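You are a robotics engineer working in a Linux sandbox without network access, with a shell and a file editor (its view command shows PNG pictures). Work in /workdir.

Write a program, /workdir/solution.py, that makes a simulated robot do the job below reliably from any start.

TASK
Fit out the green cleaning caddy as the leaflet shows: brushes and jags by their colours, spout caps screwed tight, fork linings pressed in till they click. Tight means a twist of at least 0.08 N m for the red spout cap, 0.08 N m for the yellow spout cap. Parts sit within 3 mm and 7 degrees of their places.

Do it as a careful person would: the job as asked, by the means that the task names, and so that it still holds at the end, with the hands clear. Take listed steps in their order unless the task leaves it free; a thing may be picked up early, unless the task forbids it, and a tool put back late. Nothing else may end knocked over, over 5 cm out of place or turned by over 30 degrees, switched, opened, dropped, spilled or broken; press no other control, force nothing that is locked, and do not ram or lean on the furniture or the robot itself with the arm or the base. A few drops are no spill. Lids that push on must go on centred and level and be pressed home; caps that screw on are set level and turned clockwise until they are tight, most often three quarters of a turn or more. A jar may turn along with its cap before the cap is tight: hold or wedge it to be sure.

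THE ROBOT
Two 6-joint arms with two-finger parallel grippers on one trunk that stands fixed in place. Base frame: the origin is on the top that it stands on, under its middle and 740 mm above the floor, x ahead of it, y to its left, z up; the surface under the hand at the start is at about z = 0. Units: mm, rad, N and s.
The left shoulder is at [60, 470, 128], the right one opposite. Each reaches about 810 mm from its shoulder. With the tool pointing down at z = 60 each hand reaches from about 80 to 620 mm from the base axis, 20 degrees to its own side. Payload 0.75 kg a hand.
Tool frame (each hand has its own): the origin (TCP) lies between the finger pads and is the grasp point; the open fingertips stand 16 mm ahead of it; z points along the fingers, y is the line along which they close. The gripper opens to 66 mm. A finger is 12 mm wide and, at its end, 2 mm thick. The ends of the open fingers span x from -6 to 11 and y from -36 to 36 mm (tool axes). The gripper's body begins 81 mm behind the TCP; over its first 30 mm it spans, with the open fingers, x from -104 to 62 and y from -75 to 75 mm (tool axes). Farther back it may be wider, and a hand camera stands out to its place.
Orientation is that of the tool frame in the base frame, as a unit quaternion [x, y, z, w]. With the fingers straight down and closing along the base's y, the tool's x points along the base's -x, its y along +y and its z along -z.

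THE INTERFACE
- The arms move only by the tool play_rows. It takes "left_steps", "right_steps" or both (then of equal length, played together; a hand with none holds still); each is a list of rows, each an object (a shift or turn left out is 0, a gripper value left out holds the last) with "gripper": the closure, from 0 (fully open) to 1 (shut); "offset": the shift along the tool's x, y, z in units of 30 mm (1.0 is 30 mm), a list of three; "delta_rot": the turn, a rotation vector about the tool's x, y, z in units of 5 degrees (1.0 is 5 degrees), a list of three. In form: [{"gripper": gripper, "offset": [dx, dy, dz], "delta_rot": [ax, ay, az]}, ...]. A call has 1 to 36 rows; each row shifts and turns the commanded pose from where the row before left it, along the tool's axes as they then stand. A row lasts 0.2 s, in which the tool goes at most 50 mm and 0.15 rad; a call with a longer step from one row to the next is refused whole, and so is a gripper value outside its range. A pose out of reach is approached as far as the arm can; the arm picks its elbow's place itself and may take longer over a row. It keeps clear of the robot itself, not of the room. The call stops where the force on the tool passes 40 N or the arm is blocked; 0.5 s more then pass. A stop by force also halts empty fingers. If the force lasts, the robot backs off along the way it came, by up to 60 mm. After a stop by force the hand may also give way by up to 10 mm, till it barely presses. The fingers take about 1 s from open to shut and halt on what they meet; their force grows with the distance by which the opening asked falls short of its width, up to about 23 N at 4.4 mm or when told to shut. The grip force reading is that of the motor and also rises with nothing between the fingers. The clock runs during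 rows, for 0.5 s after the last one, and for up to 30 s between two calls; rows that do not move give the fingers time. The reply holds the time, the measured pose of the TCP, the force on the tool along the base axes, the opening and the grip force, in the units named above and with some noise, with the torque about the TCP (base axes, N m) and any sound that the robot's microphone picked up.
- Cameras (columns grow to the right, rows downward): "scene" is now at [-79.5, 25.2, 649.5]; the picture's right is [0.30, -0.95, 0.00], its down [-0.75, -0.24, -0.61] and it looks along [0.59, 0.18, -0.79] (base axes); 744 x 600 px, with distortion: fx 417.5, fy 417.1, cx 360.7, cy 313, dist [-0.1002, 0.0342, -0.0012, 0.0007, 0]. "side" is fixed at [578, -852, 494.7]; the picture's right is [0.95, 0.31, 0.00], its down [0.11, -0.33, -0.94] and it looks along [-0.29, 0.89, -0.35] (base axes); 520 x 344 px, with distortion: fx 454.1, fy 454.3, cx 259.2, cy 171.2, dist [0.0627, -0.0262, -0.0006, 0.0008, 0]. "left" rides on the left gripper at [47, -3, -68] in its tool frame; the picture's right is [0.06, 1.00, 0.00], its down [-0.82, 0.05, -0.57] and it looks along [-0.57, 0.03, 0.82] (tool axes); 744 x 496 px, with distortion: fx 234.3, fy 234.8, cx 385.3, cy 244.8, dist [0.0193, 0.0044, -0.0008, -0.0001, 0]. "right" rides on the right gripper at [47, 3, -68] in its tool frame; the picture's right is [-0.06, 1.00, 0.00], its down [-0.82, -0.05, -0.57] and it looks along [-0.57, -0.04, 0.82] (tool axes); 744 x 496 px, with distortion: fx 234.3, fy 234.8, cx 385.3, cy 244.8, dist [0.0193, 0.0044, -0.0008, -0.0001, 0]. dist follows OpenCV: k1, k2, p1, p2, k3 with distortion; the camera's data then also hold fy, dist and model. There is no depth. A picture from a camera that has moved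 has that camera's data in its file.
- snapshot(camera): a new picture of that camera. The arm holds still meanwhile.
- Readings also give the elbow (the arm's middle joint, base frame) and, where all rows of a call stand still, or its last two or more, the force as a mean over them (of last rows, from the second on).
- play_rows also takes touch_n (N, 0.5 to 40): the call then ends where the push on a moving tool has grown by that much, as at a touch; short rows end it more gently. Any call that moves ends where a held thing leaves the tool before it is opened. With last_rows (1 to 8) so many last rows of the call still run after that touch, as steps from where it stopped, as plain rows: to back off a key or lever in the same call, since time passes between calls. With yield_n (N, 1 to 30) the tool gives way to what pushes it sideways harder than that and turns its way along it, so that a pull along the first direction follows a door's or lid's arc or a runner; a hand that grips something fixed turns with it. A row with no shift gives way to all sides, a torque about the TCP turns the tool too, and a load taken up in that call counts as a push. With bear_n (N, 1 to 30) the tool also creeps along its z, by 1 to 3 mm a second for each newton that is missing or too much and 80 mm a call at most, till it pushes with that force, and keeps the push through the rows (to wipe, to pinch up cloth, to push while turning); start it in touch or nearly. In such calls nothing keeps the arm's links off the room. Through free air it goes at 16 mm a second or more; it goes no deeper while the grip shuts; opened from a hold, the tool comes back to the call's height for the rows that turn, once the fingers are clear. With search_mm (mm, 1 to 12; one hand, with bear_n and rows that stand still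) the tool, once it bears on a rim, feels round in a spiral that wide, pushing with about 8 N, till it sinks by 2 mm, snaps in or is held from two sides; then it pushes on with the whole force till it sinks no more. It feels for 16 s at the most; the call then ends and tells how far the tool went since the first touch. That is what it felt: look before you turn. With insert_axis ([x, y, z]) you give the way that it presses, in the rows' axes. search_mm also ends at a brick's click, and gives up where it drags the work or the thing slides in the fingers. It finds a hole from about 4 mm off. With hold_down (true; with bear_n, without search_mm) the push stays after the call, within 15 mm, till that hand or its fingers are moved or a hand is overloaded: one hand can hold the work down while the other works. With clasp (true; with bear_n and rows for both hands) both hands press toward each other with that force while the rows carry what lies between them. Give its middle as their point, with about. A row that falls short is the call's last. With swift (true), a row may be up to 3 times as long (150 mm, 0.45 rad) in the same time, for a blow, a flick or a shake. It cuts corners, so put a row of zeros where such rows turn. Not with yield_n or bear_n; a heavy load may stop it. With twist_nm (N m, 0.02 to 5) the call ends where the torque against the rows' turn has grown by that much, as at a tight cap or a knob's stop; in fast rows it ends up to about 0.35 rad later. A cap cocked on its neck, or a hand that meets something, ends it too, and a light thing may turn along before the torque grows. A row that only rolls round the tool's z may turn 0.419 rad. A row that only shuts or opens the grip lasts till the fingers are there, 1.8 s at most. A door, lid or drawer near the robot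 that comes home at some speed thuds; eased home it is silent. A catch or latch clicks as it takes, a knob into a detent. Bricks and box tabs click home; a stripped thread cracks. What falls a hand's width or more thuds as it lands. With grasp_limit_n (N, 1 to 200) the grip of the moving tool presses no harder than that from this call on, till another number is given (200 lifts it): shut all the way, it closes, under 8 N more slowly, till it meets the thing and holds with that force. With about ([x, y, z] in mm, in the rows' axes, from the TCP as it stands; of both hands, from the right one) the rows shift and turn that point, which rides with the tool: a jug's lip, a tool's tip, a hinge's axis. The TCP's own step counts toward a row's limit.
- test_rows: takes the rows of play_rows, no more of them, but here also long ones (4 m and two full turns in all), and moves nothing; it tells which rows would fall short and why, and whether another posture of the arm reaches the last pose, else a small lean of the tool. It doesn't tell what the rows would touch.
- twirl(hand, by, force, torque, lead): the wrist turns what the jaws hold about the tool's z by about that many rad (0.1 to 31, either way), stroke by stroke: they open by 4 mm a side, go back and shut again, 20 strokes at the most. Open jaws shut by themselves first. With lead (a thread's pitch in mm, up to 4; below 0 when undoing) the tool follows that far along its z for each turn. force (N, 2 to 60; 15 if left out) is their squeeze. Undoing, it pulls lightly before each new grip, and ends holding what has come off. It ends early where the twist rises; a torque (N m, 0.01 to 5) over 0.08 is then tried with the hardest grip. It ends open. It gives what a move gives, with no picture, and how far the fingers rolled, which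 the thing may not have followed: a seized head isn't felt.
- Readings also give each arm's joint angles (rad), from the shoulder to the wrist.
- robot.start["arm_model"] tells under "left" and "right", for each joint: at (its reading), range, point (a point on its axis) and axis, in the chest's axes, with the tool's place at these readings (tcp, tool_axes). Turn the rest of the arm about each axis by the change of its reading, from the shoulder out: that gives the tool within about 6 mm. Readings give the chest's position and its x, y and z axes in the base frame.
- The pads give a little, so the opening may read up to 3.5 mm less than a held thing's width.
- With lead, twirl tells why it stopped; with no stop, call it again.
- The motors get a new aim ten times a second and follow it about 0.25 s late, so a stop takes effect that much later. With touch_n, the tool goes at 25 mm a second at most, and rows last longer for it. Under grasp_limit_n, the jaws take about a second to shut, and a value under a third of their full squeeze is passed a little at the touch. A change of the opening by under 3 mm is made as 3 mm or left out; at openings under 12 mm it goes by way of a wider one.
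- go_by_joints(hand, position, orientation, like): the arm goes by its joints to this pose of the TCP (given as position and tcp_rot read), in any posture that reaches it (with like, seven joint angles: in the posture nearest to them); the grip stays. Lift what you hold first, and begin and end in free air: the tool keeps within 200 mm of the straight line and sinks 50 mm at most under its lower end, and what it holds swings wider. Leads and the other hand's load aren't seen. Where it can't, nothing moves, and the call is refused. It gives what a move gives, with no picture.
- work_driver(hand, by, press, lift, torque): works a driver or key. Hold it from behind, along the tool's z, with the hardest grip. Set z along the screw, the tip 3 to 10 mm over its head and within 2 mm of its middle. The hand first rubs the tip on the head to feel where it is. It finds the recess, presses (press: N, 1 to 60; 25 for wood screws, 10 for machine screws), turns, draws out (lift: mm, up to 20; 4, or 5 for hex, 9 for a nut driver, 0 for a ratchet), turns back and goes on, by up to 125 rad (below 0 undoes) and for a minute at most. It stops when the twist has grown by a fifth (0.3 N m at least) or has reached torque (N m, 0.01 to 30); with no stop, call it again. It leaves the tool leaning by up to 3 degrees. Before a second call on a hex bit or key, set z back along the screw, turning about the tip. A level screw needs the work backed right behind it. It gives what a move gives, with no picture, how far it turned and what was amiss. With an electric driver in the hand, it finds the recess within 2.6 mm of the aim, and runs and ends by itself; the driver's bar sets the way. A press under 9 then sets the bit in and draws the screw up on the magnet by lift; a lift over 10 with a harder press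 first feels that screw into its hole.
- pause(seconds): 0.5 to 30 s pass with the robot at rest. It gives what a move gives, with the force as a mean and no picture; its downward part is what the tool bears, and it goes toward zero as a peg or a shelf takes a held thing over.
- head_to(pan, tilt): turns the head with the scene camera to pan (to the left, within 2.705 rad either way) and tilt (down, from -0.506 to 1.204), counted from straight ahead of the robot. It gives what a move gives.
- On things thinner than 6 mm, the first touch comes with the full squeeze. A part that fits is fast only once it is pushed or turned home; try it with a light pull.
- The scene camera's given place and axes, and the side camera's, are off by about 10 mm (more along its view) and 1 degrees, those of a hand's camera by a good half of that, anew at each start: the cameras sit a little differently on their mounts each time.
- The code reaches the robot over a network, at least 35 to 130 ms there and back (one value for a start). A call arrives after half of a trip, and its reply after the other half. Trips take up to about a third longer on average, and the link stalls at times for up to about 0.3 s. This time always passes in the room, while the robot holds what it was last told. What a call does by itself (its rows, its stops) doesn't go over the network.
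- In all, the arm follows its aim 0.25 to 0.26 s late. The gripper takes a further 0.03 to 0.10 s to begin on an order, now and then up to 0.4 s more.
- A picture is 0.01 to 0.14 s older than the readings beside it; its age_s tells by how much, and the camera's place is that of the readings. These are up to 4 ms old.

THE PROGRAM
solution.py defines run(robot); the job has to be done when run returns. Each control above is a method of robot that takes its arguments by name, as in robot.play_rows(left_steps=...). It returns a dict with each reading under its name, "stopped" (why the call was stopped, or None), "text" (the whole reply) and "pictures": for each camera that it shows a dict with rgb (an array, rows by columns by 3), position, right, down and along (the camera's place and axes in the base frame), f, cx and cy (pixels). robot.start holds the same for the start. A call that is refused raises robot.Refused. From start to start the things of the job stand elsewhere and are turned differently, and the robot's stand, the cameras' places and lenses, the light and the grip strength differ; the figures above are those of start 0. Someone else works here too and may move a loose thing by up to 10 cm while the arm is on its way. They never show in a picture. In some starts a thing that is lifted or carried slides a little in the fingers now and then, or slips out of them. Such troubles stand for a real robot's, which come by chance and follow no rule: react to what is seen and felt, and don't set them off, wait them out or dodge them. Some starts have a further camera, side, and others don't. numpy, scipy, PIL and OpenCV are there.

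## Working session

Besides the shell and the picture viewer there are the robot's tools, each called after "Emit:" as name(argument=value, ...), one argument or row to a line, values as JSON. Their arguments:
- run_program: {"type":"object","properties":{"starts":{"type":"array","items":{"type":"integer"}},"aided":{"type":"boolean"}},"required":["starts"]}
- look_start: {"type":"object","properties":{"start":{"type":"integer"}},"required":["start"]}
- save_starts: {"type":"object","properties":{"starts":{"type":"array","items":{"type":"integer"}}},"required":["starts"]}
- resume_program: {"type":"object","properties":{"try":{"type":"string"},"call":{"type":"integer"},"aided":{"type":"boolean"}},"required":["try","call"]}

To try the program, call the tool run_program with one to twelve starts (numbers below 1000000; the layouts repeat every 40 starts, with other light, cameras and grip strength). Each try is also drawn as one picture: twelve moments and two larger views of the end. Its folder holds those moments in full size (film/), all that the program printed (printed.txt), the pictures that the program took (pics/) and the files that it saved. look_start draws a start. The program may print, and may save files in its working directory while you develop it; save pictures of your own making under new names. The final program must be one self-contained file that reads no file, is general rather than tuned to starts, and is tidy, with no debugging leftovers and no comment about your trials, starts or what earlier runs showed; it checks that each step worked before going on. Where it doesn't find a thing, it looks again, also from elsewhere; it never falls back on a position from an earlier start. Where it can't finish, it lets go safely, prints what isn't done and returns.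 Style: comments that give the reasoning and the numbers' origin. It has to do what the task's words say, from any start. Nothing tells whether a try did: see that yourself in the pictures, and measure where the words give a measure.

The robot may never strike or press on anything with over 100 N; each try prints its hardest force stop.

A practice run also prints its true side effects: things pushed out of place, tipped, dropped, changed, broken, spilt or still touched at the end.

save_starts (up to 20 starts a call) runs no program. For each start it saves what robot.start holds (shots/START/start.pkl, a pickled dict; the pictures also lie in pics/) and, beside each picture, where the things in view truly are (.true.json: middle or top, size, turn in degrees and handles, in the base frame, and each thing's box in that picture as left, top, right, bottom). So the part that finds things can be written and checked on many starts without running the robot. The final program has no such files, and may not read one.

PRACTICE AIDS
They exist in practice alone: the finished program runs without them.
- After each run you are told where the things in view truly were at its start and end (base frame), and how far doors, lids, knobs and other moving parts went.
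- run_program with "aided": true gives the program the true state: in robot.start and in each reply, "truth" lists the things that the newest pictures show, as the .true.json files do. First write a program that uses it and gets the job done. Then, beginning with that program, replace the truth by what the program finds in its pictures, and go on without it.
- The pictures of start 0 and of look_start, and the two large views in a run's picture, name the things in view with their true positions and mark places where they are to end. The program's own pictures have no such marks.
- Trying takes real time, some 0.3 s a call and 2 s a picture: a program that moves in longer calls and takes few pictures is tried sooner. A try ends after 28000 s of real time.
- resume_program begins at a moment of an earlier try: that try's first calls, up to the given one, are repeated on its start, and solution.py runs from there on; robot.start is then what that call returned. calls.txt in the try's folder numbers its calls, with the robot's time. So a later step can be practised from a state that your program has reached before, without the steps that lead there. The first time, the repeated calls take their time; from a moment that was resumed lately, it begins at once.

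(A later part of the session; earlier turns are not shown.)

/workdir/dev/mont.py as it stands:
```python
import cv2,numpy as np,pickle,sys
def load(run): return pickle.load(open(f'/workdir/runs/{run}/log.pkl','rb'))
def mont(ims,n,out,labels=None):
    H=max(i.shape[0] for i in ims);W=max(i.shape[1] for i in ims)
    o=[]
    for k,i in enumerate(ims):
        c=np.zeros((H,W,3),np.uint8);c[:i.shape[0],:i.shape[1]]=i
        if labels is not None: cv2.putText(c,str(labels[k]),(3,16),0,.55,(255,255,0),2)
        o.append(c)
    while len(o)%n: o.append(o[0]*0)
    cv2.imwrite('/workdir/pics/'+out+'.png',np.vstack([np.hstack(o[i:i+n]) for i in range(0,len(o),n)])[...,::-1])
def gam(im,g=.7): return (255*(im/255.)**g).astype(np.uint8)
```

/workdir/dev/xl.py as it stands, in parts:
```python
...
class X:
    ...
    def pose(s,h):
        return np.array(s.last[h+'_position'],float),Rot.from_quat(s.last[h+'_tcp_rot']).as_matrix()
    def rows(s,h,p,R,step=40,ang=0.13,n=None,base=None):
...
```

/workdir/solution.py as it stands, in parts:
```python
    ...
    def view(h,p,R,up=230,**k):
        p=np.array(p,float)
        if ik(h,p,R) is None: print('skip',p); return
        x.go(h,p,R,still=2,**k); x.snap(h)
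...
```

View /workdir/pics/a.png

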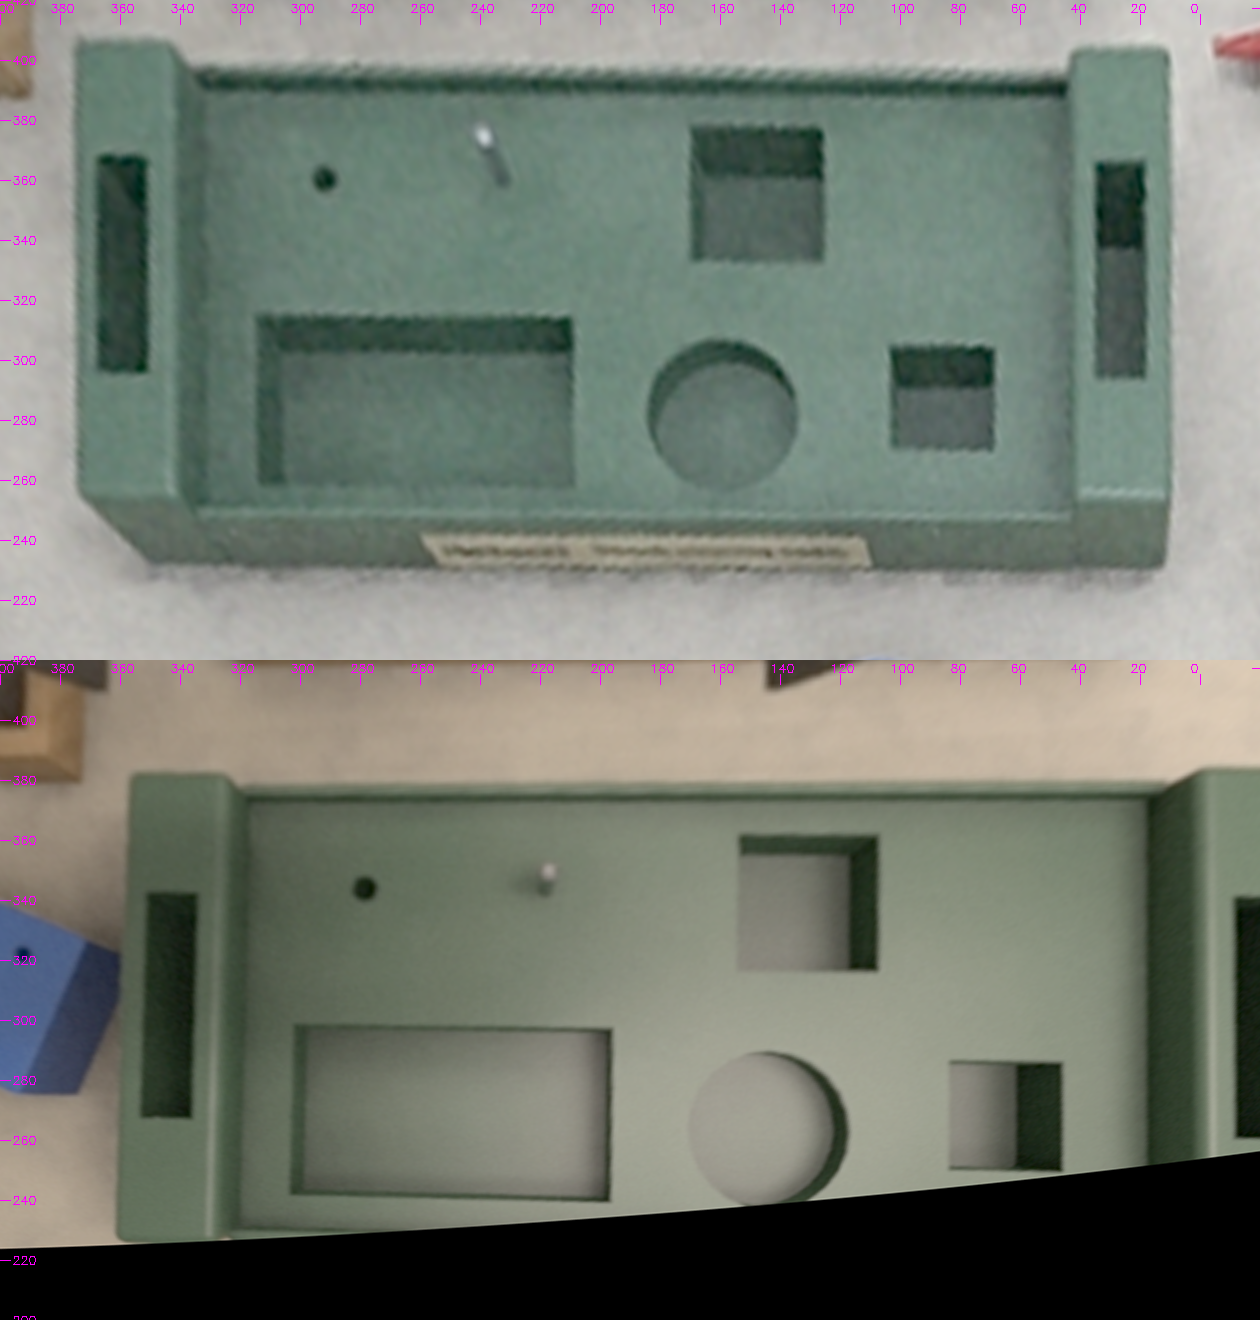

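View /workdir/pics/b.png

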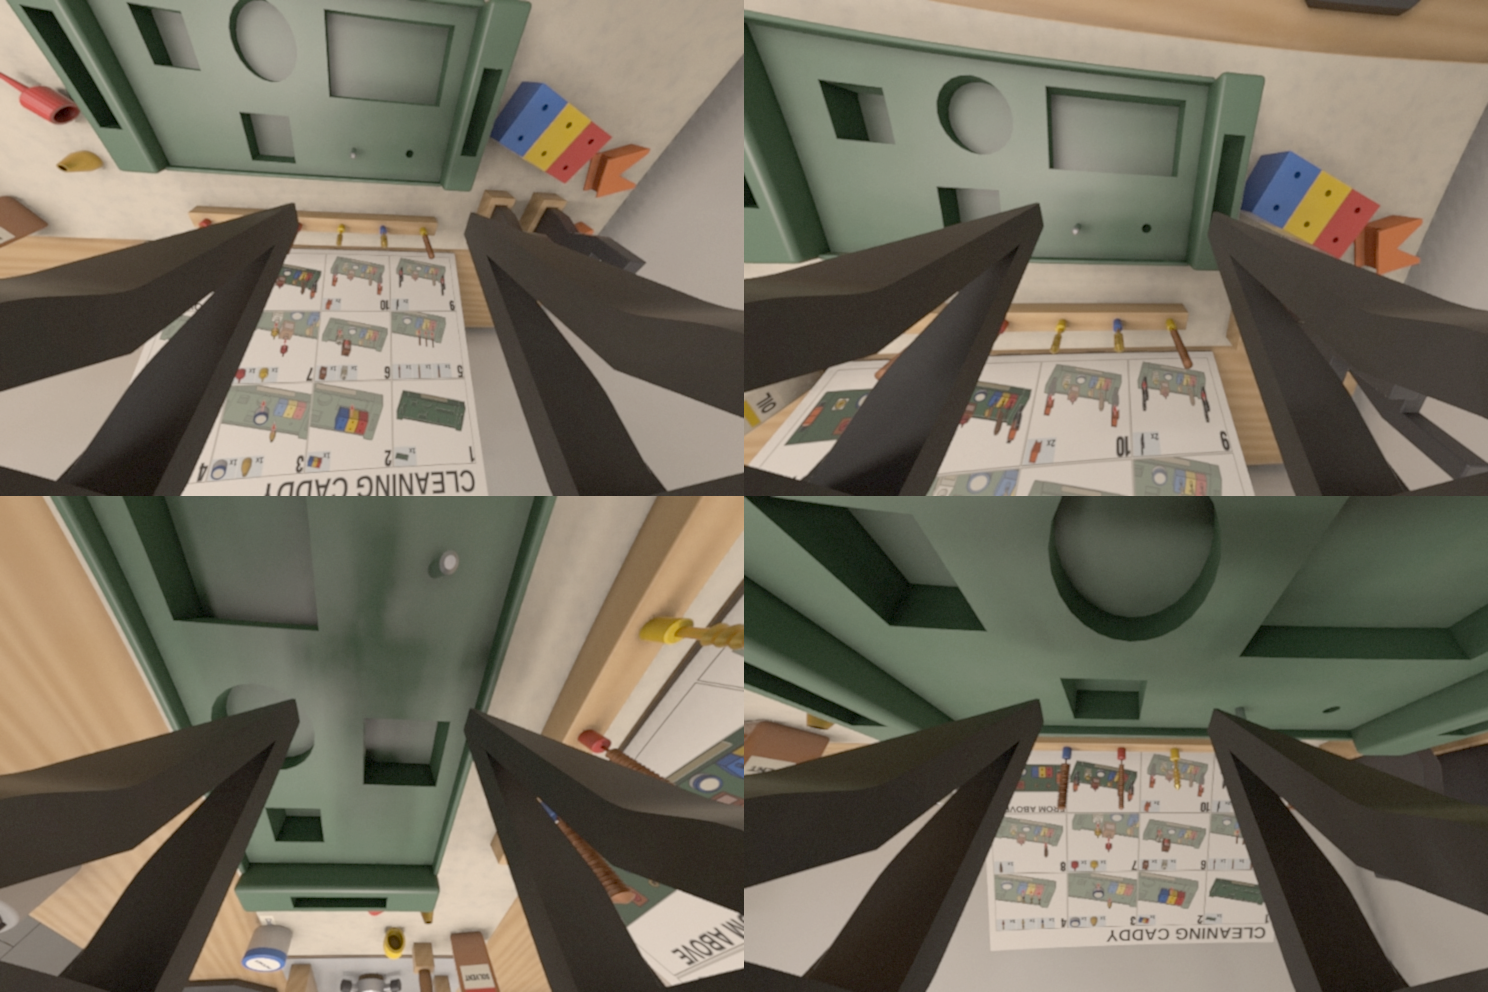

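```bash
cd /workdir; python3 - <<'E'
import sys;sys.path.insert(0,'dev')
from mont import *
L=load('005_start4');L0=load('005_start0')
print([ (l[0],l[2][l[0]+'_grip_width']) for l in L[:12]])
mont([gam(l[1]['rgb'],.45) for l in (L0[0],L0[4],L0[8],L[0],L[4],L[8])],2,'a')
d=pickle.load(open('shots/2/start.pkl','rb'))
mont([cv2.resize(gam(d['pictures']['scene']['rgb'],.5)[130:330,440:740],None,fx=2.5,fy=2.5,interpolation=cv2.INTER_CUBIC),cv2.resize(gam(pickle.load(open('shots/0/start.pkl','rb'))['pictures']['side']['rgb'],.5)[0:280,80:400],None,fx=2.3,fy=2.3,interpolation=cv2.INTER_CUBIC)],2,'b')
E
```

```text
[('left', 66.1), ('right', 66.1), ('left', 49.9), ('right', 49.9), ('left', 33.1), ('right', 33.1), ('left', 15.9), ('right', 17.1), ('left', 0.0), ('right', 0.0), ('left', 65.5), ('right', 66.1)]
```

View /workdir/pics/a.png

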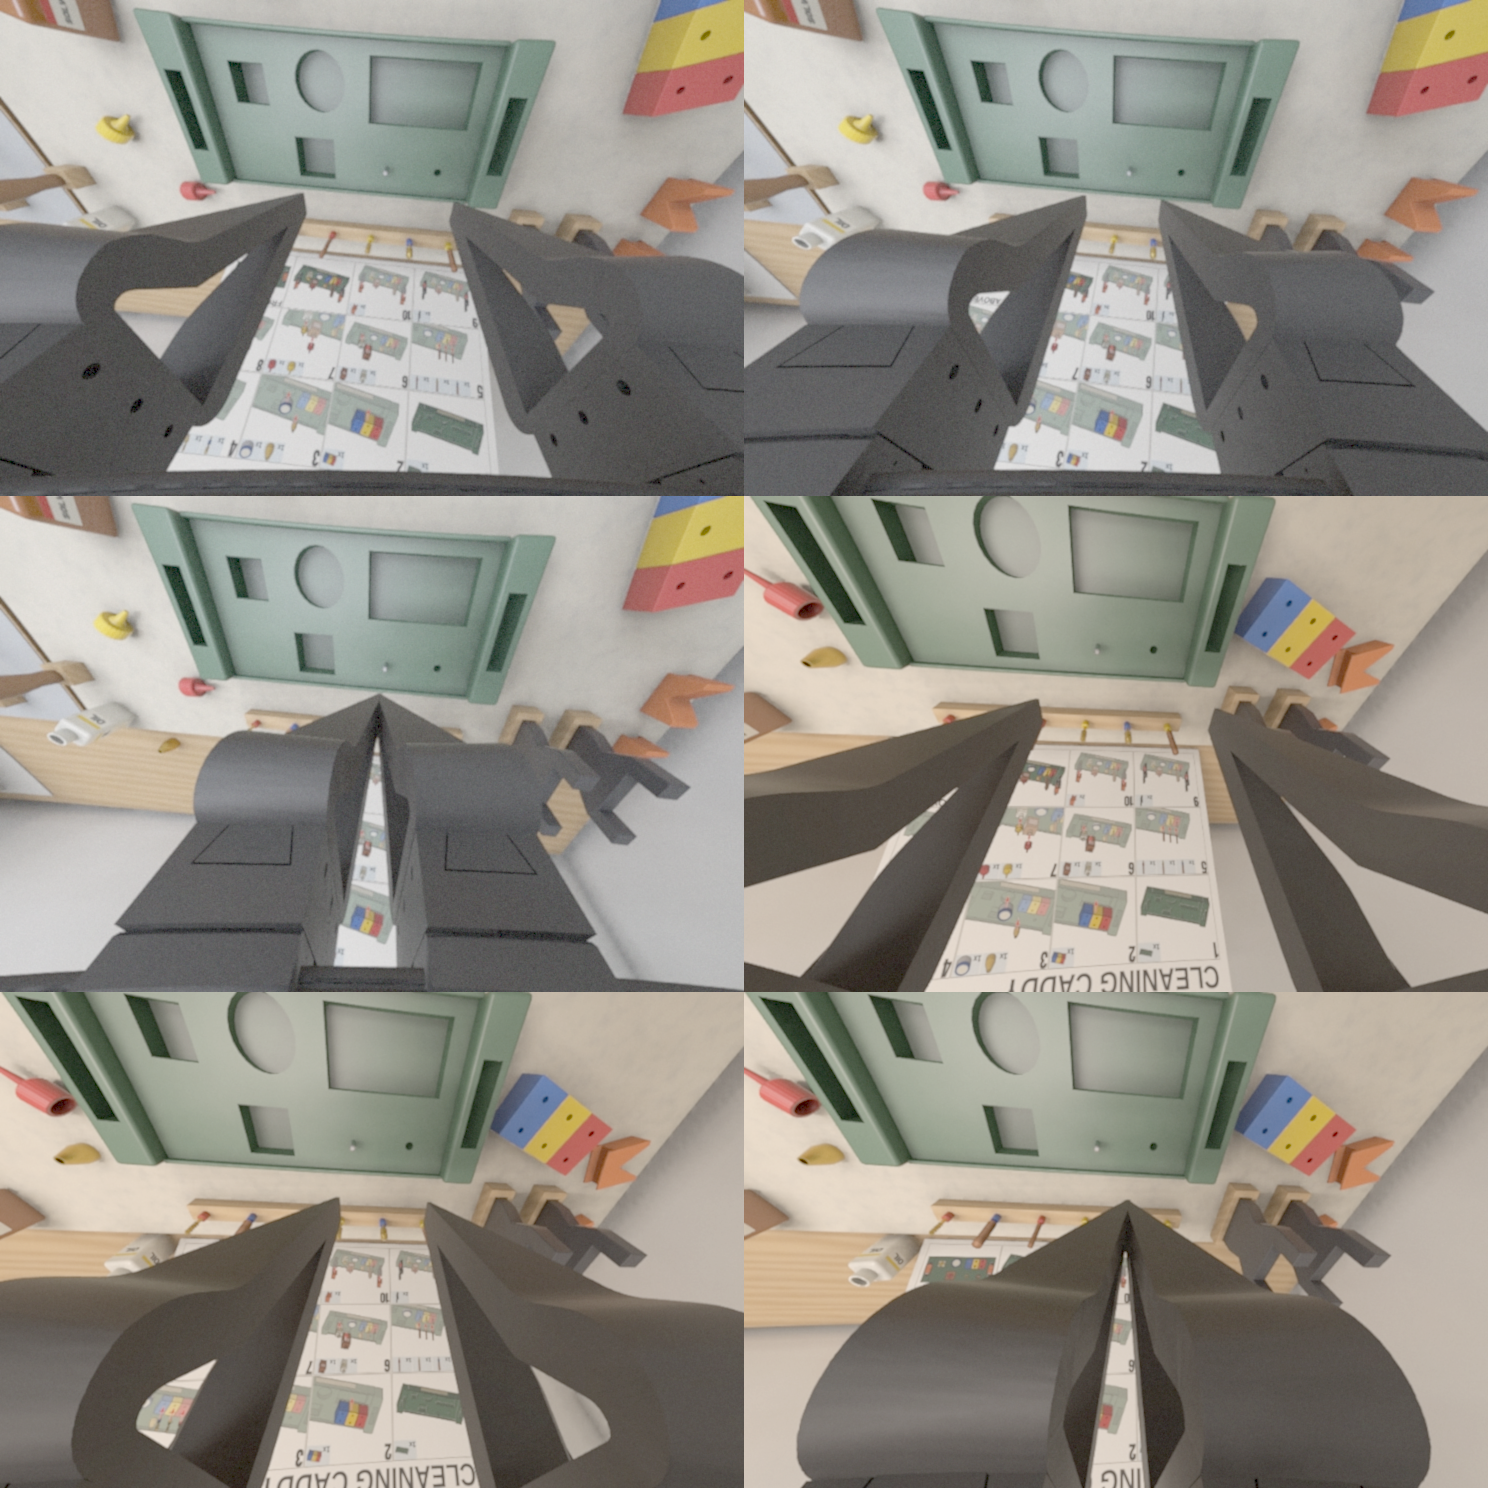

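View /workdir/pics/b.png

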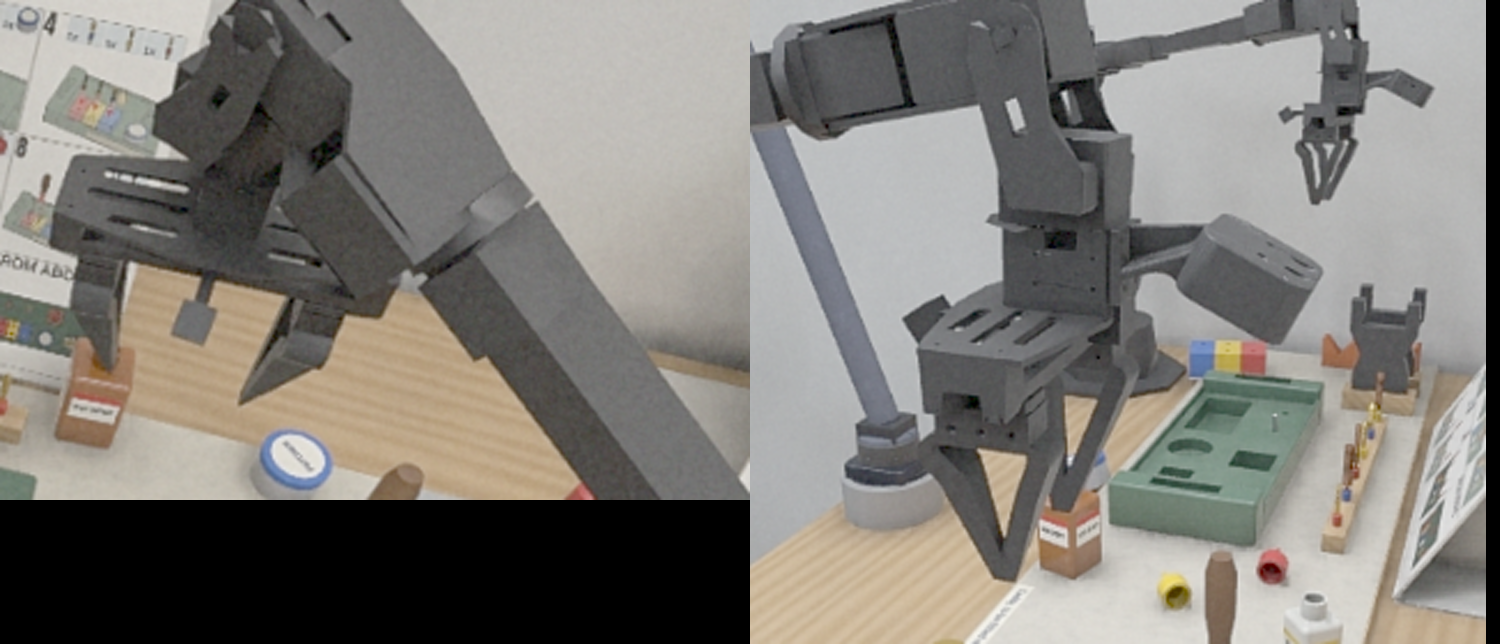

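```bash
mkdir -p /workdir/src; cd /workdir; cat > src/10_geometry.py <<'E'
import itertools

import cv2
import numpy as np
from scipy.spatial import ConvexHull
from scipy.spatial.transform import Rotation

cv2.setNumThreads(1)


# ======================================================================================
# Poses (4 x 4 matrices, mm and rad) and solids made of convex pieces
# ======================================================================================

EX, EY, EZ = np.eye(3)
DEG = np.pi / 180


def unit(v):
    v = np.asarray(v, float)
    return v / np.maximum(np.linalg.norm(v, axis=-1, keepdims=True), 1e-12)


def shift(x=0.0, y=0.0, z=0.0):
    T = np.eye(4)
    T[:3, 3] = x, y, z
    return T


def turn(rotvec):
    T = np.eye(4)
    T[:3, :3] = cv2.Rodrigues(np.asarray(rotvec, float))[0]
    return T


def rot_x(angle):
    return turn(EX * angle)


def rot_y(angle):
    return turn(EY * angle)


def rot_z(angle):
    return turn(EZ * angle)


def step(v):
    """The pose for six numbers: a shift and a rotation vector."""
    T = turn(v[3:6])
    T[:3, 3] = v[:3]
    return T


def unstep(T):
    return np.r_[T[:3, 3], Rotation.from_matrix(T[:3, :3]).as_rotvec()]


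def inv(T):
    U = np.eye(4)
    U[:3, :3] = T[:3, :3].T
    U[:3, 3] = -T[:3, :3].T @ T[:3, 3]
    return U


def apply(T, points):
    return np.asarray(points) @ T[:3, :3].T + T[:3, 3]


def nudged(T, v):
    """T shifted and turned about its own origin, both along the outer frame's axes."""
    U = turn(v[3:6]) @ T
    U[:3, 3] = T[:3, 3] + v[:3]
    return U


def difference(A, B):
    """The six numbers v for which nudged(B, v) is A."""
    return np.r_[A[:3, 3] - B[:3, 3], Rotation.from_matrix(A[:3, :3] @ B[:3, :3].T).as_rotvec()]


def apart(A, B):
    """Distance and angle between two poses."""
    v = difference(A, B)
    return np.linalg.norm(v[:3]), np.linalg.norm(v[3:])


def angle_between(a, b):
    return np.arccos(np.clip(unit(a) @ unit(b), -1, 1))


def swing(a, b):
    """The smallest rotation vector that turns direction a into direction b."""
    return unit(np.cross(a, b)) * angle_between(a, b)


class Piece:
    """A convex body: its corners, its face planes (n, d with n.x + d <= 0 inside) and colour."""

    def __init__(self, corners, colour=None):
        self.corners = np.asarray(corners, float)
        self.colour = colour
        self.hull = ConvexHull(self.corners)
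        _, first = np.unique(np.round(self.hull.equations, 4) + 0.0, axis=0, return_index=True)
        self.planes = self.hull.equations[first]
        self.centre = (self.corners.min(0) + self.corners.max(0)) / 2
        self.radius = np.linalg.norm(self.corners - self.centre, axis=1).max()

    def distance(self, points):
        """Signed distance; near an outer edge it errs on the short, safe side."""
        return (points @ self.planes[:, :3].T + self.planes[:, 3]).max(-1)

    def hides(self, eye, points, margin):
        """Which sight lines from the eye to the points pass through the piece, grown by margin."""
        near = self.planes[:, :3] @ eye + self.planes[:, 3] - margin
        far = points @ self.planes[:, :3].T + self.planes[:, 3] - margin
        with np.errstate(divide="ignore", invalid="ignore"):
            crossing = near / (near - far)
        enter = np.where(near > 0, np.where(far < 0, crossing, 2.0), 0.0).max(1)
        leave = np.where((near <= 0) & (far > 0), crossing, 1.0).min(1)
        return enter < leave

    def edges(self):
        """Each edge as its two ends and the normals of the two faces that meet in it."""
        normals = self.hull.equations[:, :3]
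        for i, neighbours in enumerate(self.hull.neighbors):
            for k, j in enumerate(neighbours):
                if j > i and normals[i] @ normals[j] < 0.9999:
                    a, b = self.corners[np.delete(self.hull.simplices[i], k)]
                    yield a, b, normals[i], normals[j]


def box(xs, ys, zs, colour=None):
    return Piece(list(itertools.product(xs, ys, zs)), colour)


def prism(outline, ys, colour=None):
    """A convex outline in x and z, drawn out along y."""
    return Piece([(x, y, z) for x, z in outline for y in ys], colour)


def ring(radius, z, at=(0, 0), sides=24):
    angles = np.arange(sides) * 2 * np.pi / sides
    radius = radius * 2 / (1 + np.cos(np.pi / sides))  # as much outside the circle as inside
    return np.c_[at[0] + radius * np.cos(angles), at[1] + radius * np.sin(angles), np.full(sides, z)]


def lathe(profile, colour=None, at=(0, 0), sides=24):
    """A convex profile of (radius, z) turned about the vertical."""
    return Piece(np.vstack([ring(r, z, at, sides) for r, z in profile]), colour)


def rectangle(centre, size, z):
    signs = np.array([(-1, -1), (1, -1), (1, 1), (-1, 1)])
    return np.c_[np.add(centre, signs * np.divide(size, 2)), np.full(4, z)]


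class Mark:
    """An outline on a face (a hole's rim, a label) or, with two points, a single line."""

    def __init__(self, points, normal, colour=None):
        self.points, self.normal, self.colour = np.asarray(points, float), unit(normal), colour

    def edges(self):
        count = len(self.points)
        for i in range(count if count > 2 else 1):
            yield self.points[i], self.points[(i + 1) % count], self.normal, self.normal


class Solid:
    """Convex pieces and marks, with sample points along every edge that a picture may show.

    An edge shows where it is the outline as seen from the camera. If it is sharp it shows
    between two visible faces too, unless `rounded` says that the real edges are eased.
    """

    def __init__(self, pieces, marks=(), spacing=2.0, rounded=False):
        self.pieces, self.marks = list(pieces), list(marks)
        self.corners = np.vstack([piece.corners for piece in self.pieces])
        self.centre = (self.corners.min(0) + self.corners.max(0)) / 2
        self.radius = np.linalg.norm(self.corners - self.centre, axis=1).max()
        rows = []
        for owner in self.pieces + self.marks:
            is_mark = isinstance(owner, Mark)
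            for a, b, n1, n2 in owner.edges():
                length = np.linalg.norm(b - a)
                count = max(1, round(length / spacing))
                sharp = is_mark or (n1 @ n2 < 0.6 and not rounded)
                rows += [(*(a + (b - a) * (k + 0.5) / count), *((b - a) / length), *n1, *n2,
                          length / count, sharp, is_mark) for k in range(count)]
        rows = np.array(rows)
        # A seam where one piece lies against another is no edge of the whole.
        buried = np.zeros(len(rows), bool)
        for face, other in ((6, 9), (9, 6)):
            n, m = rows[:, face:face + 3], rows[:, other:other + 3]
            inward = -unit(m - n * (m * n).sum(1, keepdims=True))
            buried |= self.distance(rows[:, :3] + 0.2 * n + 0.05 * inward) < 0
        rows = rows[~buried | (rows[:, 14] > 0)]
        self.points, self.tangents, self.face1, self.face2 = np.split(rows[:, :12], 4, axis=1)
        self.lengths, self.sharp = rows[:, 12], rows[:, 13] > 0

    def distance(self, points):
        return np.min([piece.distance(points) for piece in self.pieces], axis=0)

    def hides(self, eye, points, margin):
        hidden = np.zeros(len(points), bool)
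        rays = unit(points - eye)
        for piece in self.pieces:
            to_centre = piece.centre - eye
            close = to_centre @ to_centre - (rays @ to_centre) ** 2 < (piece.radius + abs(margin)) ** 2
            if close.any():
                hidden[close] |= piece.hides(eye, points[close], margin)
        return hidden

    def seen_from(self, eye):
        """Indices of the edge samples that show from an eye given in the solid's frame."""
        rays = unit(eye - self.points)
        a, b = (rays * self.face1).sum(1), (rays * self.face2).sum(1)
        shown = np.flatnonzero((a * b < 0) | (self.sharp & (np.minimum(a, b) > 0.12)))
        return shown[~self.hides(eye, self.points[shown], -0.3)]
E
cat > dev/core.py <<'E'
"""Loads the source modules into one namespace."""
import os
os.environ.setdefault('OPENBLAS_NUM_THREADS','1')
import glob as _g
for _f in sorted(_g.glob('/workdir/src/*.py')):
    exec(compile(open(_f).read(),_f,'exec'))
np.set_printoptions(precision=2,suppress=True,linewidth=170)
E
cat > src/30_pictures.py <<'E'
# ======================================================================================
# Pictures, and fitting a solid's edges to them
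# ======================================================================================

class View:
    """An undistorted picture with its camera's pose (x right, y down, z along the view)."""

    def __init__(self, picture):
        rgb = np.asarray(picture["rgb"])[..., :3]
        self.f, self.centre = float(picture["f"]), np.array([picture["cx"], picture["cy"]], float)
        lens = np.array([[self.f, 0, self.centre[0]], [0, picture.get("fy", self.f), self.centre[1]], [0, 0, 1]])
        ideal = np.array([[self.f, 0, self.centre[0]], [0, self.f, self.centre[1]], [0, 0, 1]])
        self.size = np.array(rgb.shape[1::-1])
        xs, ys = cv2.initUndistortRectifyMap(lens, np.asarray(picture.get("dist", np.zeros(5)), float), None,
                                             ideal, tuple(self.size), cv2.CV_32FC1)
        self.rgb = cv2.remap(rgb, xs, ys, cv2.INTER_CUBIC, borderMode=cv2.BORDER_REPLICATE)
        self.valid = (np.minimum(xs, ys) > 3) & (xs < self.size[0] - 4) & (ys < self.size[1] - 4)
        axes = np.array([picture["right"], picture["down"], picture["along"]], float).T
        self.camera = shift(*picture["position"])
        self.camera[:3, :3] = Rotation.from_matrix(axes).as_matrix()
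        self.blockers = []  # (solid, pose in the camera's frame) of what rides with the camera

    def pixels(self, local):
        """Pixels of points given in the camera's frame."""
        return self.centre + self.f * local[..., :2] / np.maximum(local[..., 2:], 1.0)

    def project(self, points):
        return self.pixels(apply(inv(self.camera), points))

    def rays(self, uv):
        uv = np.asarray(uv, float)
        local = np.concatenate([(uv - self.centre) / self.f, np.ones(uv.shape[:-1] + (1,))], -1)
        return unit(local @ self.camera[:3, :3].T)

    def on_level(self, uv, z):
        """Where the rays through these pixels meet the level z."""
        rays = self.rays(uv)
        return self.camera[:3, 3] + rays * (z - self.camera[2, 3]) / np.minimum(rays[..., 2:], -1e-3)

    def shows(self, points, others=(), margin=1.0):
        """Which points lie in the picture with nothing known in front of them."""
        local = apply(inv(self.camera), points)
        u, v = np.round(np.clip(self.pixels(local), 0, self.size - 1)).astype(int).T
        shown = (local[:, 2] > 15) & self.valid[v, u]
        for solid, pose in [(s, self.camera @ T) for s, T in self.blockers] + list(others):
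            if shown.any():
                back = inv(pose)
                shown[shown] = ~solid.hides(apply(back, self.camera[:3, 3]), apply(back, points[shown]), margin)
        return shown

    def sample(self, uv, image=None):
        """The picture's values at a two-dimensional array of pixels."""
        uv = uv.astype(np.float32)
        return cv2.remap(self.rgb if image is None else image, uv[..., 0], uv[..., 1], cv2.INTER_LINEAR,
                         borderMode=cv2.BORDER_REPLICATE).astype(np.float32)


class Outline:
    """The edge samples of a solid that a view should show, and the edges found across them."""

    def __init__(self, view, solid, pose, others=(), limit=400):
        self.view = view
        shown = solid.seen_from(apply(inv(pose), view.camera[:3, 3]))
        shown = shown[view.shows(apply(pose, solid.points[shown]), others)]
        ends = [view.project(apply(pose, solid.points[shown] + s * solid.tangents[shown] * solid.lengths[shown, None]))
                for s in (-0.5, 0.5)]
        # Samples are thinned to an even pitch in the picture, 3 px at the closest.
        run = np.cumsum(np.minimum(np.linalg.norm(ends[1] - ends[0], axis=1), 8.0))
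        pitch = max(3.0, run[-1] / limit) if len(run) else 1.0
        keep = np.diff(np.floor(run / pitch), prepend=0) > 0
        self.index = shown[keep]
        self.points = solid.points[self.index]
        self.uv = (ends[0] + ends[1])[keep] / 2
        self.along = unit((ends[1] - ends[0])[keep])
        self.across = self.along[:, ::-1] * (1, -1)

    def scan(self, reach):
        """Contrast across each sample, pixel by pixel out to reach, relative to the brightness."""
        self.offsets = np.arange(-reach, reach + 1.0)
        line = self.uv[:, None] + self.across[:, None] * np.arange(-reach - 1, reach + 2.0)[:, None]
        colours = np.mean([self.view.sample(line + s * self.along[:, None]) for s in (-1.5, -0.5, 0.5, 1.5)], 0)
        self.slope = np.linalg.norm(colours[:, 2:] - colours[:, :-2], axis=2)
        self.contrast = self.slope / (colours[:, 1:-1].mean(2) + 40)

    def peaks(self):
        """The edges along each scan: their offsets to a fraction of a pixel, and their weights."""
        left, middle, right = self.slope[:, :-2], self.slope[:, 1:-1], self.slope[:, 2:]
        is_peak = (middle > left) & (middle >= right)
        fraction = (right - left) / np.maximum(2 * (2 * middle - left - right), 1e-6)
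        return self.offsets[1:-1] + np.where(is_peak, fraction, 0), is_peak * edge_weight(self.contrast[:, 1:-1])

    def best_shift(self, reach):
        """The shift in the picture that puts most samples on an edge."""
        self.scan(int(reach * 1.42) + 1)
        grid = np.array(list(itertools.product(range(-reach, reach + 1), repeat=2)))
        columns = np.round(grid @ self.across.T - self.offsets[0]).astype(int)
        support = edge_weight(self.contrast)[np.arange(len(self.uv)), columns].mean(1)
        return grid[np.argmax(support * (1 - 0.1 * (grid ** 2).sum(1) / reach ** 2))]

    def misses(self, pose):
        """How far each sample lies across its scan when the solid has this pose."""
        return ((self.view.project(apply(pose, self.points)) - self.uv) * self.across).sum(1)


def edge_weight(contrast):
    """Grain reaches a contrast of about 0.04; from 0.3 on an edge is beyond doubt."""
    return np.sqrt(np.clip((contrast - 0.04) / 0.26, 0, 1))


class Fit:
    """The pose place(x) of a solid that best explains the edges in some views.

    `sights` pairs each view with the solid as it is to be seen there, `spread` is the expected
    size of each parameter, and `search` is how many pixels the first guess may be off.
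    """

    EDGE_NOISE = 0.5  # px; more than the scatter of one sample, since neighbours err together

    def __init__(self, sights, place, spread, others=(), search=0, reaches=(6, 4, 3), limit=400):
        self.place, self.spread = place, np.asarray(spread, float)
        self.x = np.zeros(len(self.spread))
        self.information = np.zeros((len(self.x), len(self.x)))
        self.support, self.count = 0.0, 0
        for reach in ([-search] if search else []) + list(reaches):
            self.outlines = [Outline(view, solid, place(self.x), others, limit) for view, solid in sights]
            self.outlines = [outline for outline in self.outlines if len(outline.uv) >= 6]
            if not self.outlines:
                self.support, self.count = 0.0, 0
                break
            if reach < 0:
                wanted = np.concatenate([o.across @ o.best_shift(search) for o in self.outlines])
                self._solve(wanted[:, None], np.ones((len(wanted), 1)), [np.inf] * 2, 0.05)
                continue
            for outline in self.outlines:
                outline.scan(reach + 1)
            offsets, weights = map(np.vstack, zip(*(outline.peaks() for outline in self.outlines)))
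            self._solve(offsets, weights, np.geomspace(reach * 0.7, max(0.6, reach * 0.2), 4), 1.0)
        self.pose = place(self.x)

    def _misses(self, x):
        pose = self.place(x)
        return np.concatenate([outline.misses(pose) for outline in self.outlines])

    def _solve(self, offsets, weights, scales, trust):
        """Gauss-Newton steps; each sample follows the likeliest edge within a shrinking scale."""
        now = self._misses(self.x)
        slopes = np.array([(self._misses(self.x + d) - now) / d.sum() for d in np.diag(self.spread * 0.01)]).T
        rows, prior = np.arange(len(now)), np.diag(self.spread ** -2.0)
        for scale in scales:
            likely = weights * np.exp(-0.5 * ((offsets - now[:, None]) / scale) ** 2)
            choice = likely.argmax(1)
            weight = likely[rows, choice] * trust / self.EDGE_NOISE ** 2
            self.information = slopes.T @ (slopes * weight[:, None])
            pull = slopes.T @ (weight * (offsets[rows, choice] - now)) - prior @ self.x
            self.x = self.x + np.linalg.solve(self.information + prior, pull)
            now = self._misses(self.x)
        self.hits = (weights * (np.abs(offsets - now[:, None]) < 1.0)).max(1)
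        self.support, self.count = self.hits.mean(), len(now)
E
cat > dev/viz.py <<'E'
from core import *
from mont import *
def draw(view,fit=None,outlines=(),f=2,crop=None,g=.6,pad=25):
    """overlay of sample points; green where an edge was found"""
    pts=[];k=0
    if fit is not None:
        for o in fit.outlines:
            if o.view is view: pts+=[(p,h) for p,h in zip(view.project(apply(fit.pose,o.points)),fit.hits[k:k+len(o.uv)])]
            k+=len(o.uv)
    for o in outlines: pts+=[(p,-1) for p in o.uv]
    x0,y0,x1,y1=0,0,*view.size
    if crop=='auto' and pts:
        P=np.array([p for p,h in pts]);c=(P.min(0)+P.max(0))/2;r=(P.max(0)-P.min(0)).max()/2+pad
        crop=(c[0]-r,c[1]-r,c[0]+r,c[1]+r)
    if crop is not None and crop!='auto': x0,y0,x1,y1=crop
    if f>30: f=f/(x1-x0)
    M=np.array([[f,0,-x0*f],[0,f,-y0*f]])
    im=cv2.warpAffine(gam(view.rgb,g),M,(int(round((x1-x0)*f)),int(round((y1-y0)*f))),flags=cv2.INTER_CUBIC)
    for p,h in pts:
        c=(0,255,255) if h<0 else (0,255,0) if h>.2 else (255,0,0)
        cv2.circle(im,tuple(np.round((p-(x0,y0))*f*16).astype(int)),14,c,-1,cv2.LINE_AA,4)
    return im
E
cat > dev/fingers.py <<'E'
from viz import *
from scipy.optimize import least_squares
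def nominal(h):
    s=1 if h=='left' else -1
    T=shift(47,-3.8*s,-68.4);A=np.array([[.061*s,.998,0],[-.817,.05*s,-.574],[-.573,.035*s,.819]]).T
    T[:3,:3]=Rotation.from_matrix(A).as_matrix();return T
clicks=[(0,66,[(304,193),(305,217),(217,408),(160,229)],[(453,201),(451,225),(508,418),(570,251)]),
(0,33.1,[(341,196),(341,219),(280,412),(255,229)],[(416,199),(415,222),(450,415),(490,241)]),
(1,66.1,[(294,203),(297,225),(191,495),(100,278)],[(471,213),(466,234),(553,495),(656,290)]),
(1,33.1,[(338,205),(339,227),(248,495),(180,268)],[(428,210),(425,231),(478,495),(570,290)])]
K=np.array([[234.3,0,385.3],[0,234.8,244.8],[0,0,1]]);D=np.array([0.0193,0.0044,-0.0008,-0.0001,0])
def res(x):
    near,far=x[0:3],x[3:6];e2=np.r_[x[6:8],-50];e3=np.r_[x[8:10],-30];r=[]
    for c,w,l,rr in clicks:
        C=inv(nominal('left')@step(x[10+6*c:16+6*c]))
        for s,pts in((-1,l),(1,rr)):
            u=cv2.undistortPoints(np.array(pts,float)[:,None],K,D)[:,0]*234
            P=apply(C,(np.array([near,far,e2,e3])+[0,w/2,0])*[1,s,1]);p=P[:,:2]/P[:,2:]*234
            r+=list((p[:2]-u[:2]).ravel())
            for a,b,q in((p[1],p[2],u[2]),(p[0],p[3],u[3])):
                t=unit(b-a);r.append(t[0]*(q-a)[1]-t[1]*(q-a)[0])
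    return np.r_[r,x[10:]/np.tile([4,4,10,.01,.01,.01],2),near[2]-16,far[2]-16,(near[0]+far[0])/2-2.5]
x=least_squares(res,np.r_[8,1,16,-4,0,16,-25,2,25,20,np.zeros(12)]);print(x.x,x.fun)
E
cd dev; python3 fingers.py
```

```text
[  7.8   -0.14  15.87  -2.73   0.7   16.26 -33.69  10.03  12.23  26.6    4.55   5.42 -10.16   0.01  -0.    -0.01   6.62  -3.23   3.97  -0.01  -0.05   0.02] [-1.24  0.55 -0.69 -1.94  2.27  3.29  0.94  2.21 -0.71 -1.04 -1.19 -1.83  0.27  0.1  -0.45 -1.68 -3.63 -2.8   0.65  1.91  0.16 -0.14  2.94  2.55  0.29  1.05  1.06  2.48
 -5.95 -5.85 -0.13 -3.26  0.47 -0.9  -3.54 -1.64  0.35  0.57  0.06  1.89  6.55  5.69 -1.77 -1.61 -0.04  0.75  1.8   2.19  1.14  1.36 -1.02  1.48 -0.33 -0.68  1.65 -0.81
  0.4  -1.4  -4.87  1.6  -0.13  0.26  0.03]
```

```bash
cd /workdir/dev; python3 - <<'E'
from viz import *
ims=[]
for run in ('005_start0','005_start4'):
  L=load(run)
  for h in('left','right'):
    st=np.array([View(l[1]).rgb for l in L if l[0]==h and l[2][h+'_grip_width']>65])
    m=np.percentile(st,80,axis=0).astype(np.uint8)
    im=gam(m,.5)
    for x in range(0,744,50):
        for y in range(0,496,50): im[y,x]=(255,0,0); im[y,max(x-1,0):x+2]=(255,0,0); im[max(y-1,0):y+2,x]=(255,0,0)
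    ims.append(im[150:])
mont(ims,2,'a')
E
```

```text
(no output)
```

View /workdir/pics/a.png

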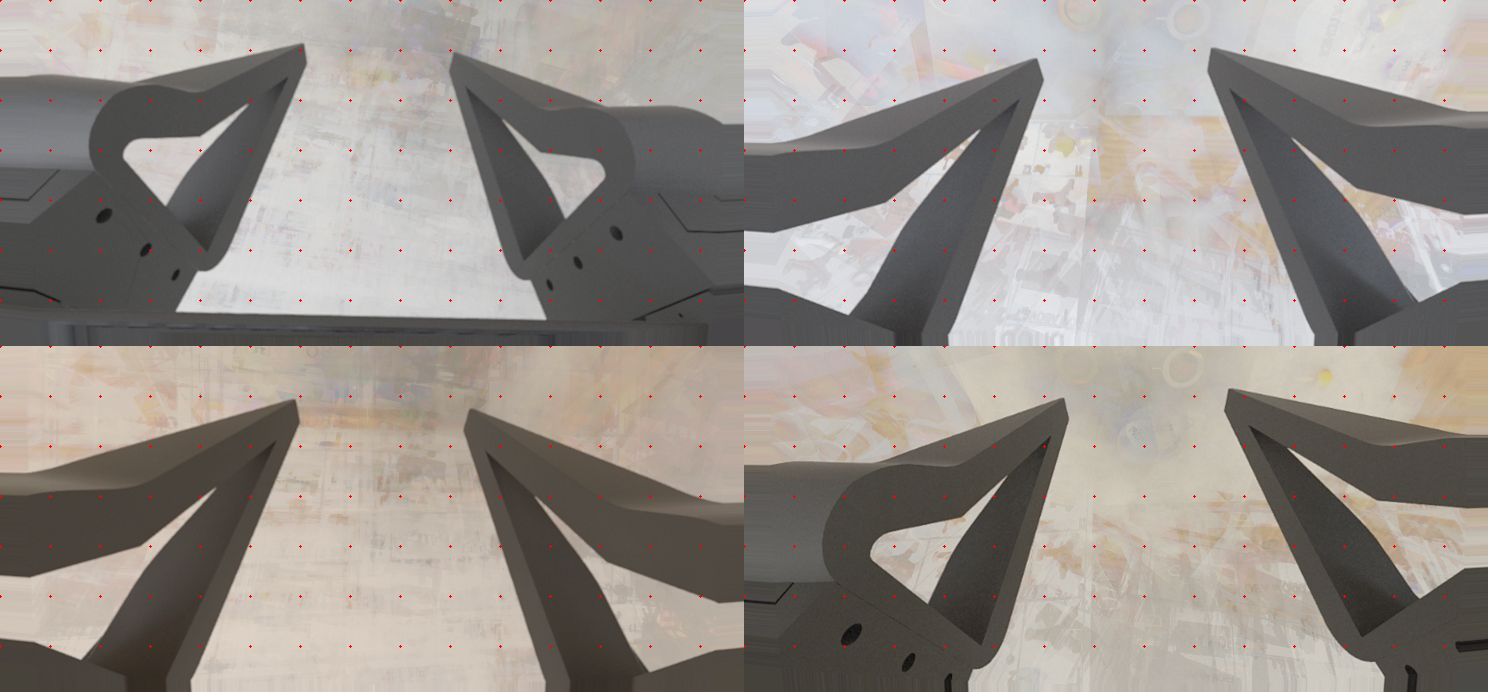

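```bash
cd /workdir/dev; cat > fingers.py <<'E'
from viz import *
from scipy.optimize import least_squares
def nominal(h):
    s=1 if h=='left' else -1
    T=shift(47,-3.8*s,-68.4);A=np.array([[.061*s,.998,0],[-.817,.05*s,-.574],[-.573,.035*s,.819]]).T
    T[:3,:3]=Rotation.from_matrix(A).as_matrix();return T
if __name__=='__main__':
  clicks=[(0,66,[(303,193),(306,213),(225,395),(165,232),(249,253),(200,286),(200,310)],[(454,203),(450,222),(505,400),(565,250),(503,268),(537,302),(540,323)]),
  (1,66,[(292,209),(299,229),(210,460),(110,289),(237,278),(143,352),(160,378)],[(468,198),(464,222),(565,465),(680,255),(549,288),(627,337),(620,372)]),
  (2,66,[(296,204),(299,225),(195,470),(60,274),(217,292),(142,349),(150,370)],[(469,212),(464,234),(545,470),(690,303),(536,300),(608,367),(597,385)]),
  (3,66,[(319,203),(324,223),(255,450),(150,262),(264,277),(218,320),(215,347)],[(484,193),(481,215),(595,445),(690,238),(548,251),(633,304),(620,338)]),
  (0,33.1,[(341,196),(342,216)],[(416,199),(415,220)]),(2,33.1,[(338,205),(339,227)],[(428,210),(425,231)])]
  def res(x):
    near,far=x[0:3],x[3:6];e2=np.r_[x[6:8],-40];e3=np.r_[x[8:10],-25];D=x[10:13];E=x[13:16];r=[]
    for c,w,l,rr in clicks:
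        C=inv(nominal(['left','right'][c%2])@step(x[16+6*c:22+6*c]))
        for s,pts in((-1,l),(1,rr)):
            u=np.array(pts,float)-(385.3,244.8)
            P=apply(C,(np.array([near,far,e2,e3,D,E])+[0,w/2,0])*[1,s,1]);p=P[:,:2]/P[:,2:]*234.3
            r+=list((p[:2]-u[:2]).ravel())
            if len(u)>2:
              r+=list((p[4]-u[5]).ravel())+list((p[5]-u[6]).ravel()*.2)
              for a,b,q in((p[1],p[2],u[2]),(p[0],p[3],u[3])):
                t=unit(b-a);r.append(t[0]*(q-a)[1]-t[1]*(q-a)[0])
    return np.r_[r,x[16:]/np.tile([4,4,10,.015,.015,.015],4),near[2]-16,far[2]-16,(near[0]+far[0])/2-2.5]
  x=least_squares(res,np.r_[8,1,16,-4,0,16,-25,2,25,10,15,10,-25,-10,10,-25,np.zeros(24)]);print(x.x[:16]);print(x.x[16:].reshape(4,6)*[1,1,1,57,57,57]);print(x.fun)
E
python3 fingers.py
```

```text
[  7.59   0.61  16.09  -2.29   0.89  16.21 -14.86   2.97   9.03  37.05   8.17   8.75 -42.73  -4.12  14.96 -41.09]
[[  4.53   5.26 -14.26   0.2   -0.16  -0.18]
 [  2.81  -0.44   2.87   0.12  -1.42   0.52]
 [  2.57  -3.74   1.93  -1.14  -0.45   0.13]
 [ -7.71   4.23  -3.77   0.38  -0.1   -0.23]]
[ 1.38  1.02  0.68  0.56 -0.59 -0.01 -0.47  0.55  2.26 -1.92 -1.53 -0.14 -1.63 -0.35  2.03 -0.19 -0.31  0.88 -3.29  2.19  1.77  1.21  1.51  2.67 -0.62  2.78 -0.01  0.23
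  0.45 -5.44  1.66 -0.07  3.24 -1.01 -4.59  1.82 -0.37 -1.    3.2   1.63 -0.62 -0.74 -0.02  0.35 -1.06  0.18 -0.    0.51 -0.15  0.68  1.72  0.29  0.84 -0.54 -0.07 -2.17
 -0.32  0.26 -0.61 -1.06  1.14 -1.95  0.46 -1.14 -3.22 -1.75  0.57 -0.2   0.33  4.2   0.71 -0.79  0.07 -1.03 -0.79 -0.7   1.04 -0.96  2.   -3.72  0.18  0.21 -0.42 -0.45
  0.78  1.73 -0.52 -0.29  0.98  0.51  0.85  0.35  0.49  0.12  0.19  0.52  1.13  1.32 -1.43  0.24 -0.19 -0.21  0.7  -0.11  0.29  0.14 -1.66  0.6   0.64 -0.93  0.19 -1.33
 -0.52  0.16 -1.93  1.06 -0.38  0.44 -0.12 -0.26  0.09  0.21  0.15]
```

```bash
cd /workdir/dev; python3 - <<'E'
import re
s=open('fingers.py').read()
s=s.replace("P=apply(C,(np.array([near,far,e2,e3,D,E])+[0,w/2,0])*[1,s,1])","P=apply(C,(apply(step(x[40:46]*s),np.array([near,far,e2,e3,D,E]))+[0,w/2,0])*[1,s,1])").replace("x[16:]/np.tile","x[40:46]*[.1,10,.1,5,5,5],x[16:40]/np.tile").replace("np.zeros(24)","np.zeros(30)").replace("x.x[16:].reshape(4,6)","x.x[16:].reshape(5,6)")
exec(s)
E
```

```text
[  7.6    0.54  16.04  -2.31   0.85  16.25 -14.11   2.52   8.79  37.62   9.05   7.72 -43.28  -3.12  13.95 -41.56]
[[  4.26   5.11 -13.82   0.16   0.23  -0.51]
 [  2.15  -0.29   2.91   0.26  -0.58   0.25]
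 [  2.16  -3.67   1.94  -1.12   0.24  -0.11]
 [ -7.87   4.06  -3.63   0.28   0.41  -0.5 ]
 [  0.72  -0.    -0.9   -0.49  -0.54  -0.52]]
[ 1.1   0.9   0.48  0.27  0.2   0.   -0.26  0.37  1.59 -1.39 -1.37 -0.04 -1.47  0.03  2.61 -0.25 -0.13  1.07 -3.76  2.61  1.02  1.11  0.77  2.35  0.4   2.38  0.17 -0.03
 -0.05 -5.08  0.63  0.22  2.27 -0.49 -3.32  2.02 -0.14 -0.72  2.51  2.22 -1.39 -0.97 -0.73 -0.17  0.91 -0.51  0.37  0.15 -0.8   1.05  0.82  0.45 -0.01 -0.16  1.71 -0.94
 -0.04  0.64 -1.11 -0.46  0.37 -2.03 -0.25 -1.49 -2.03 -2.    0.83 -0.49 -0.47  5.03  0.09 -0.74 -0.49 -0.75  0.3  -0.78  1.27 -0.77  1.15 -3.4  -0.16  0.35 -0.73 -0.53
  0.55  1.55 -0.7  -0.15  0.03  0.53 -0.08  0.02 -0.61  0.   -0.84  0.69  0.07 -0.   -0.09 -0.04 -0.05 -0.05  1.06  1.28 -1.38  0.19  0.27 -0.59  0.54 -0.07  0.29  0.31
 -0.68  0.3   0.54 -0.92  0.19 -1.31  0.28 -0.13 -1.97  1.01 -0.36  0.32  0.48 -0.59  0.04  0.25  0.15]
```

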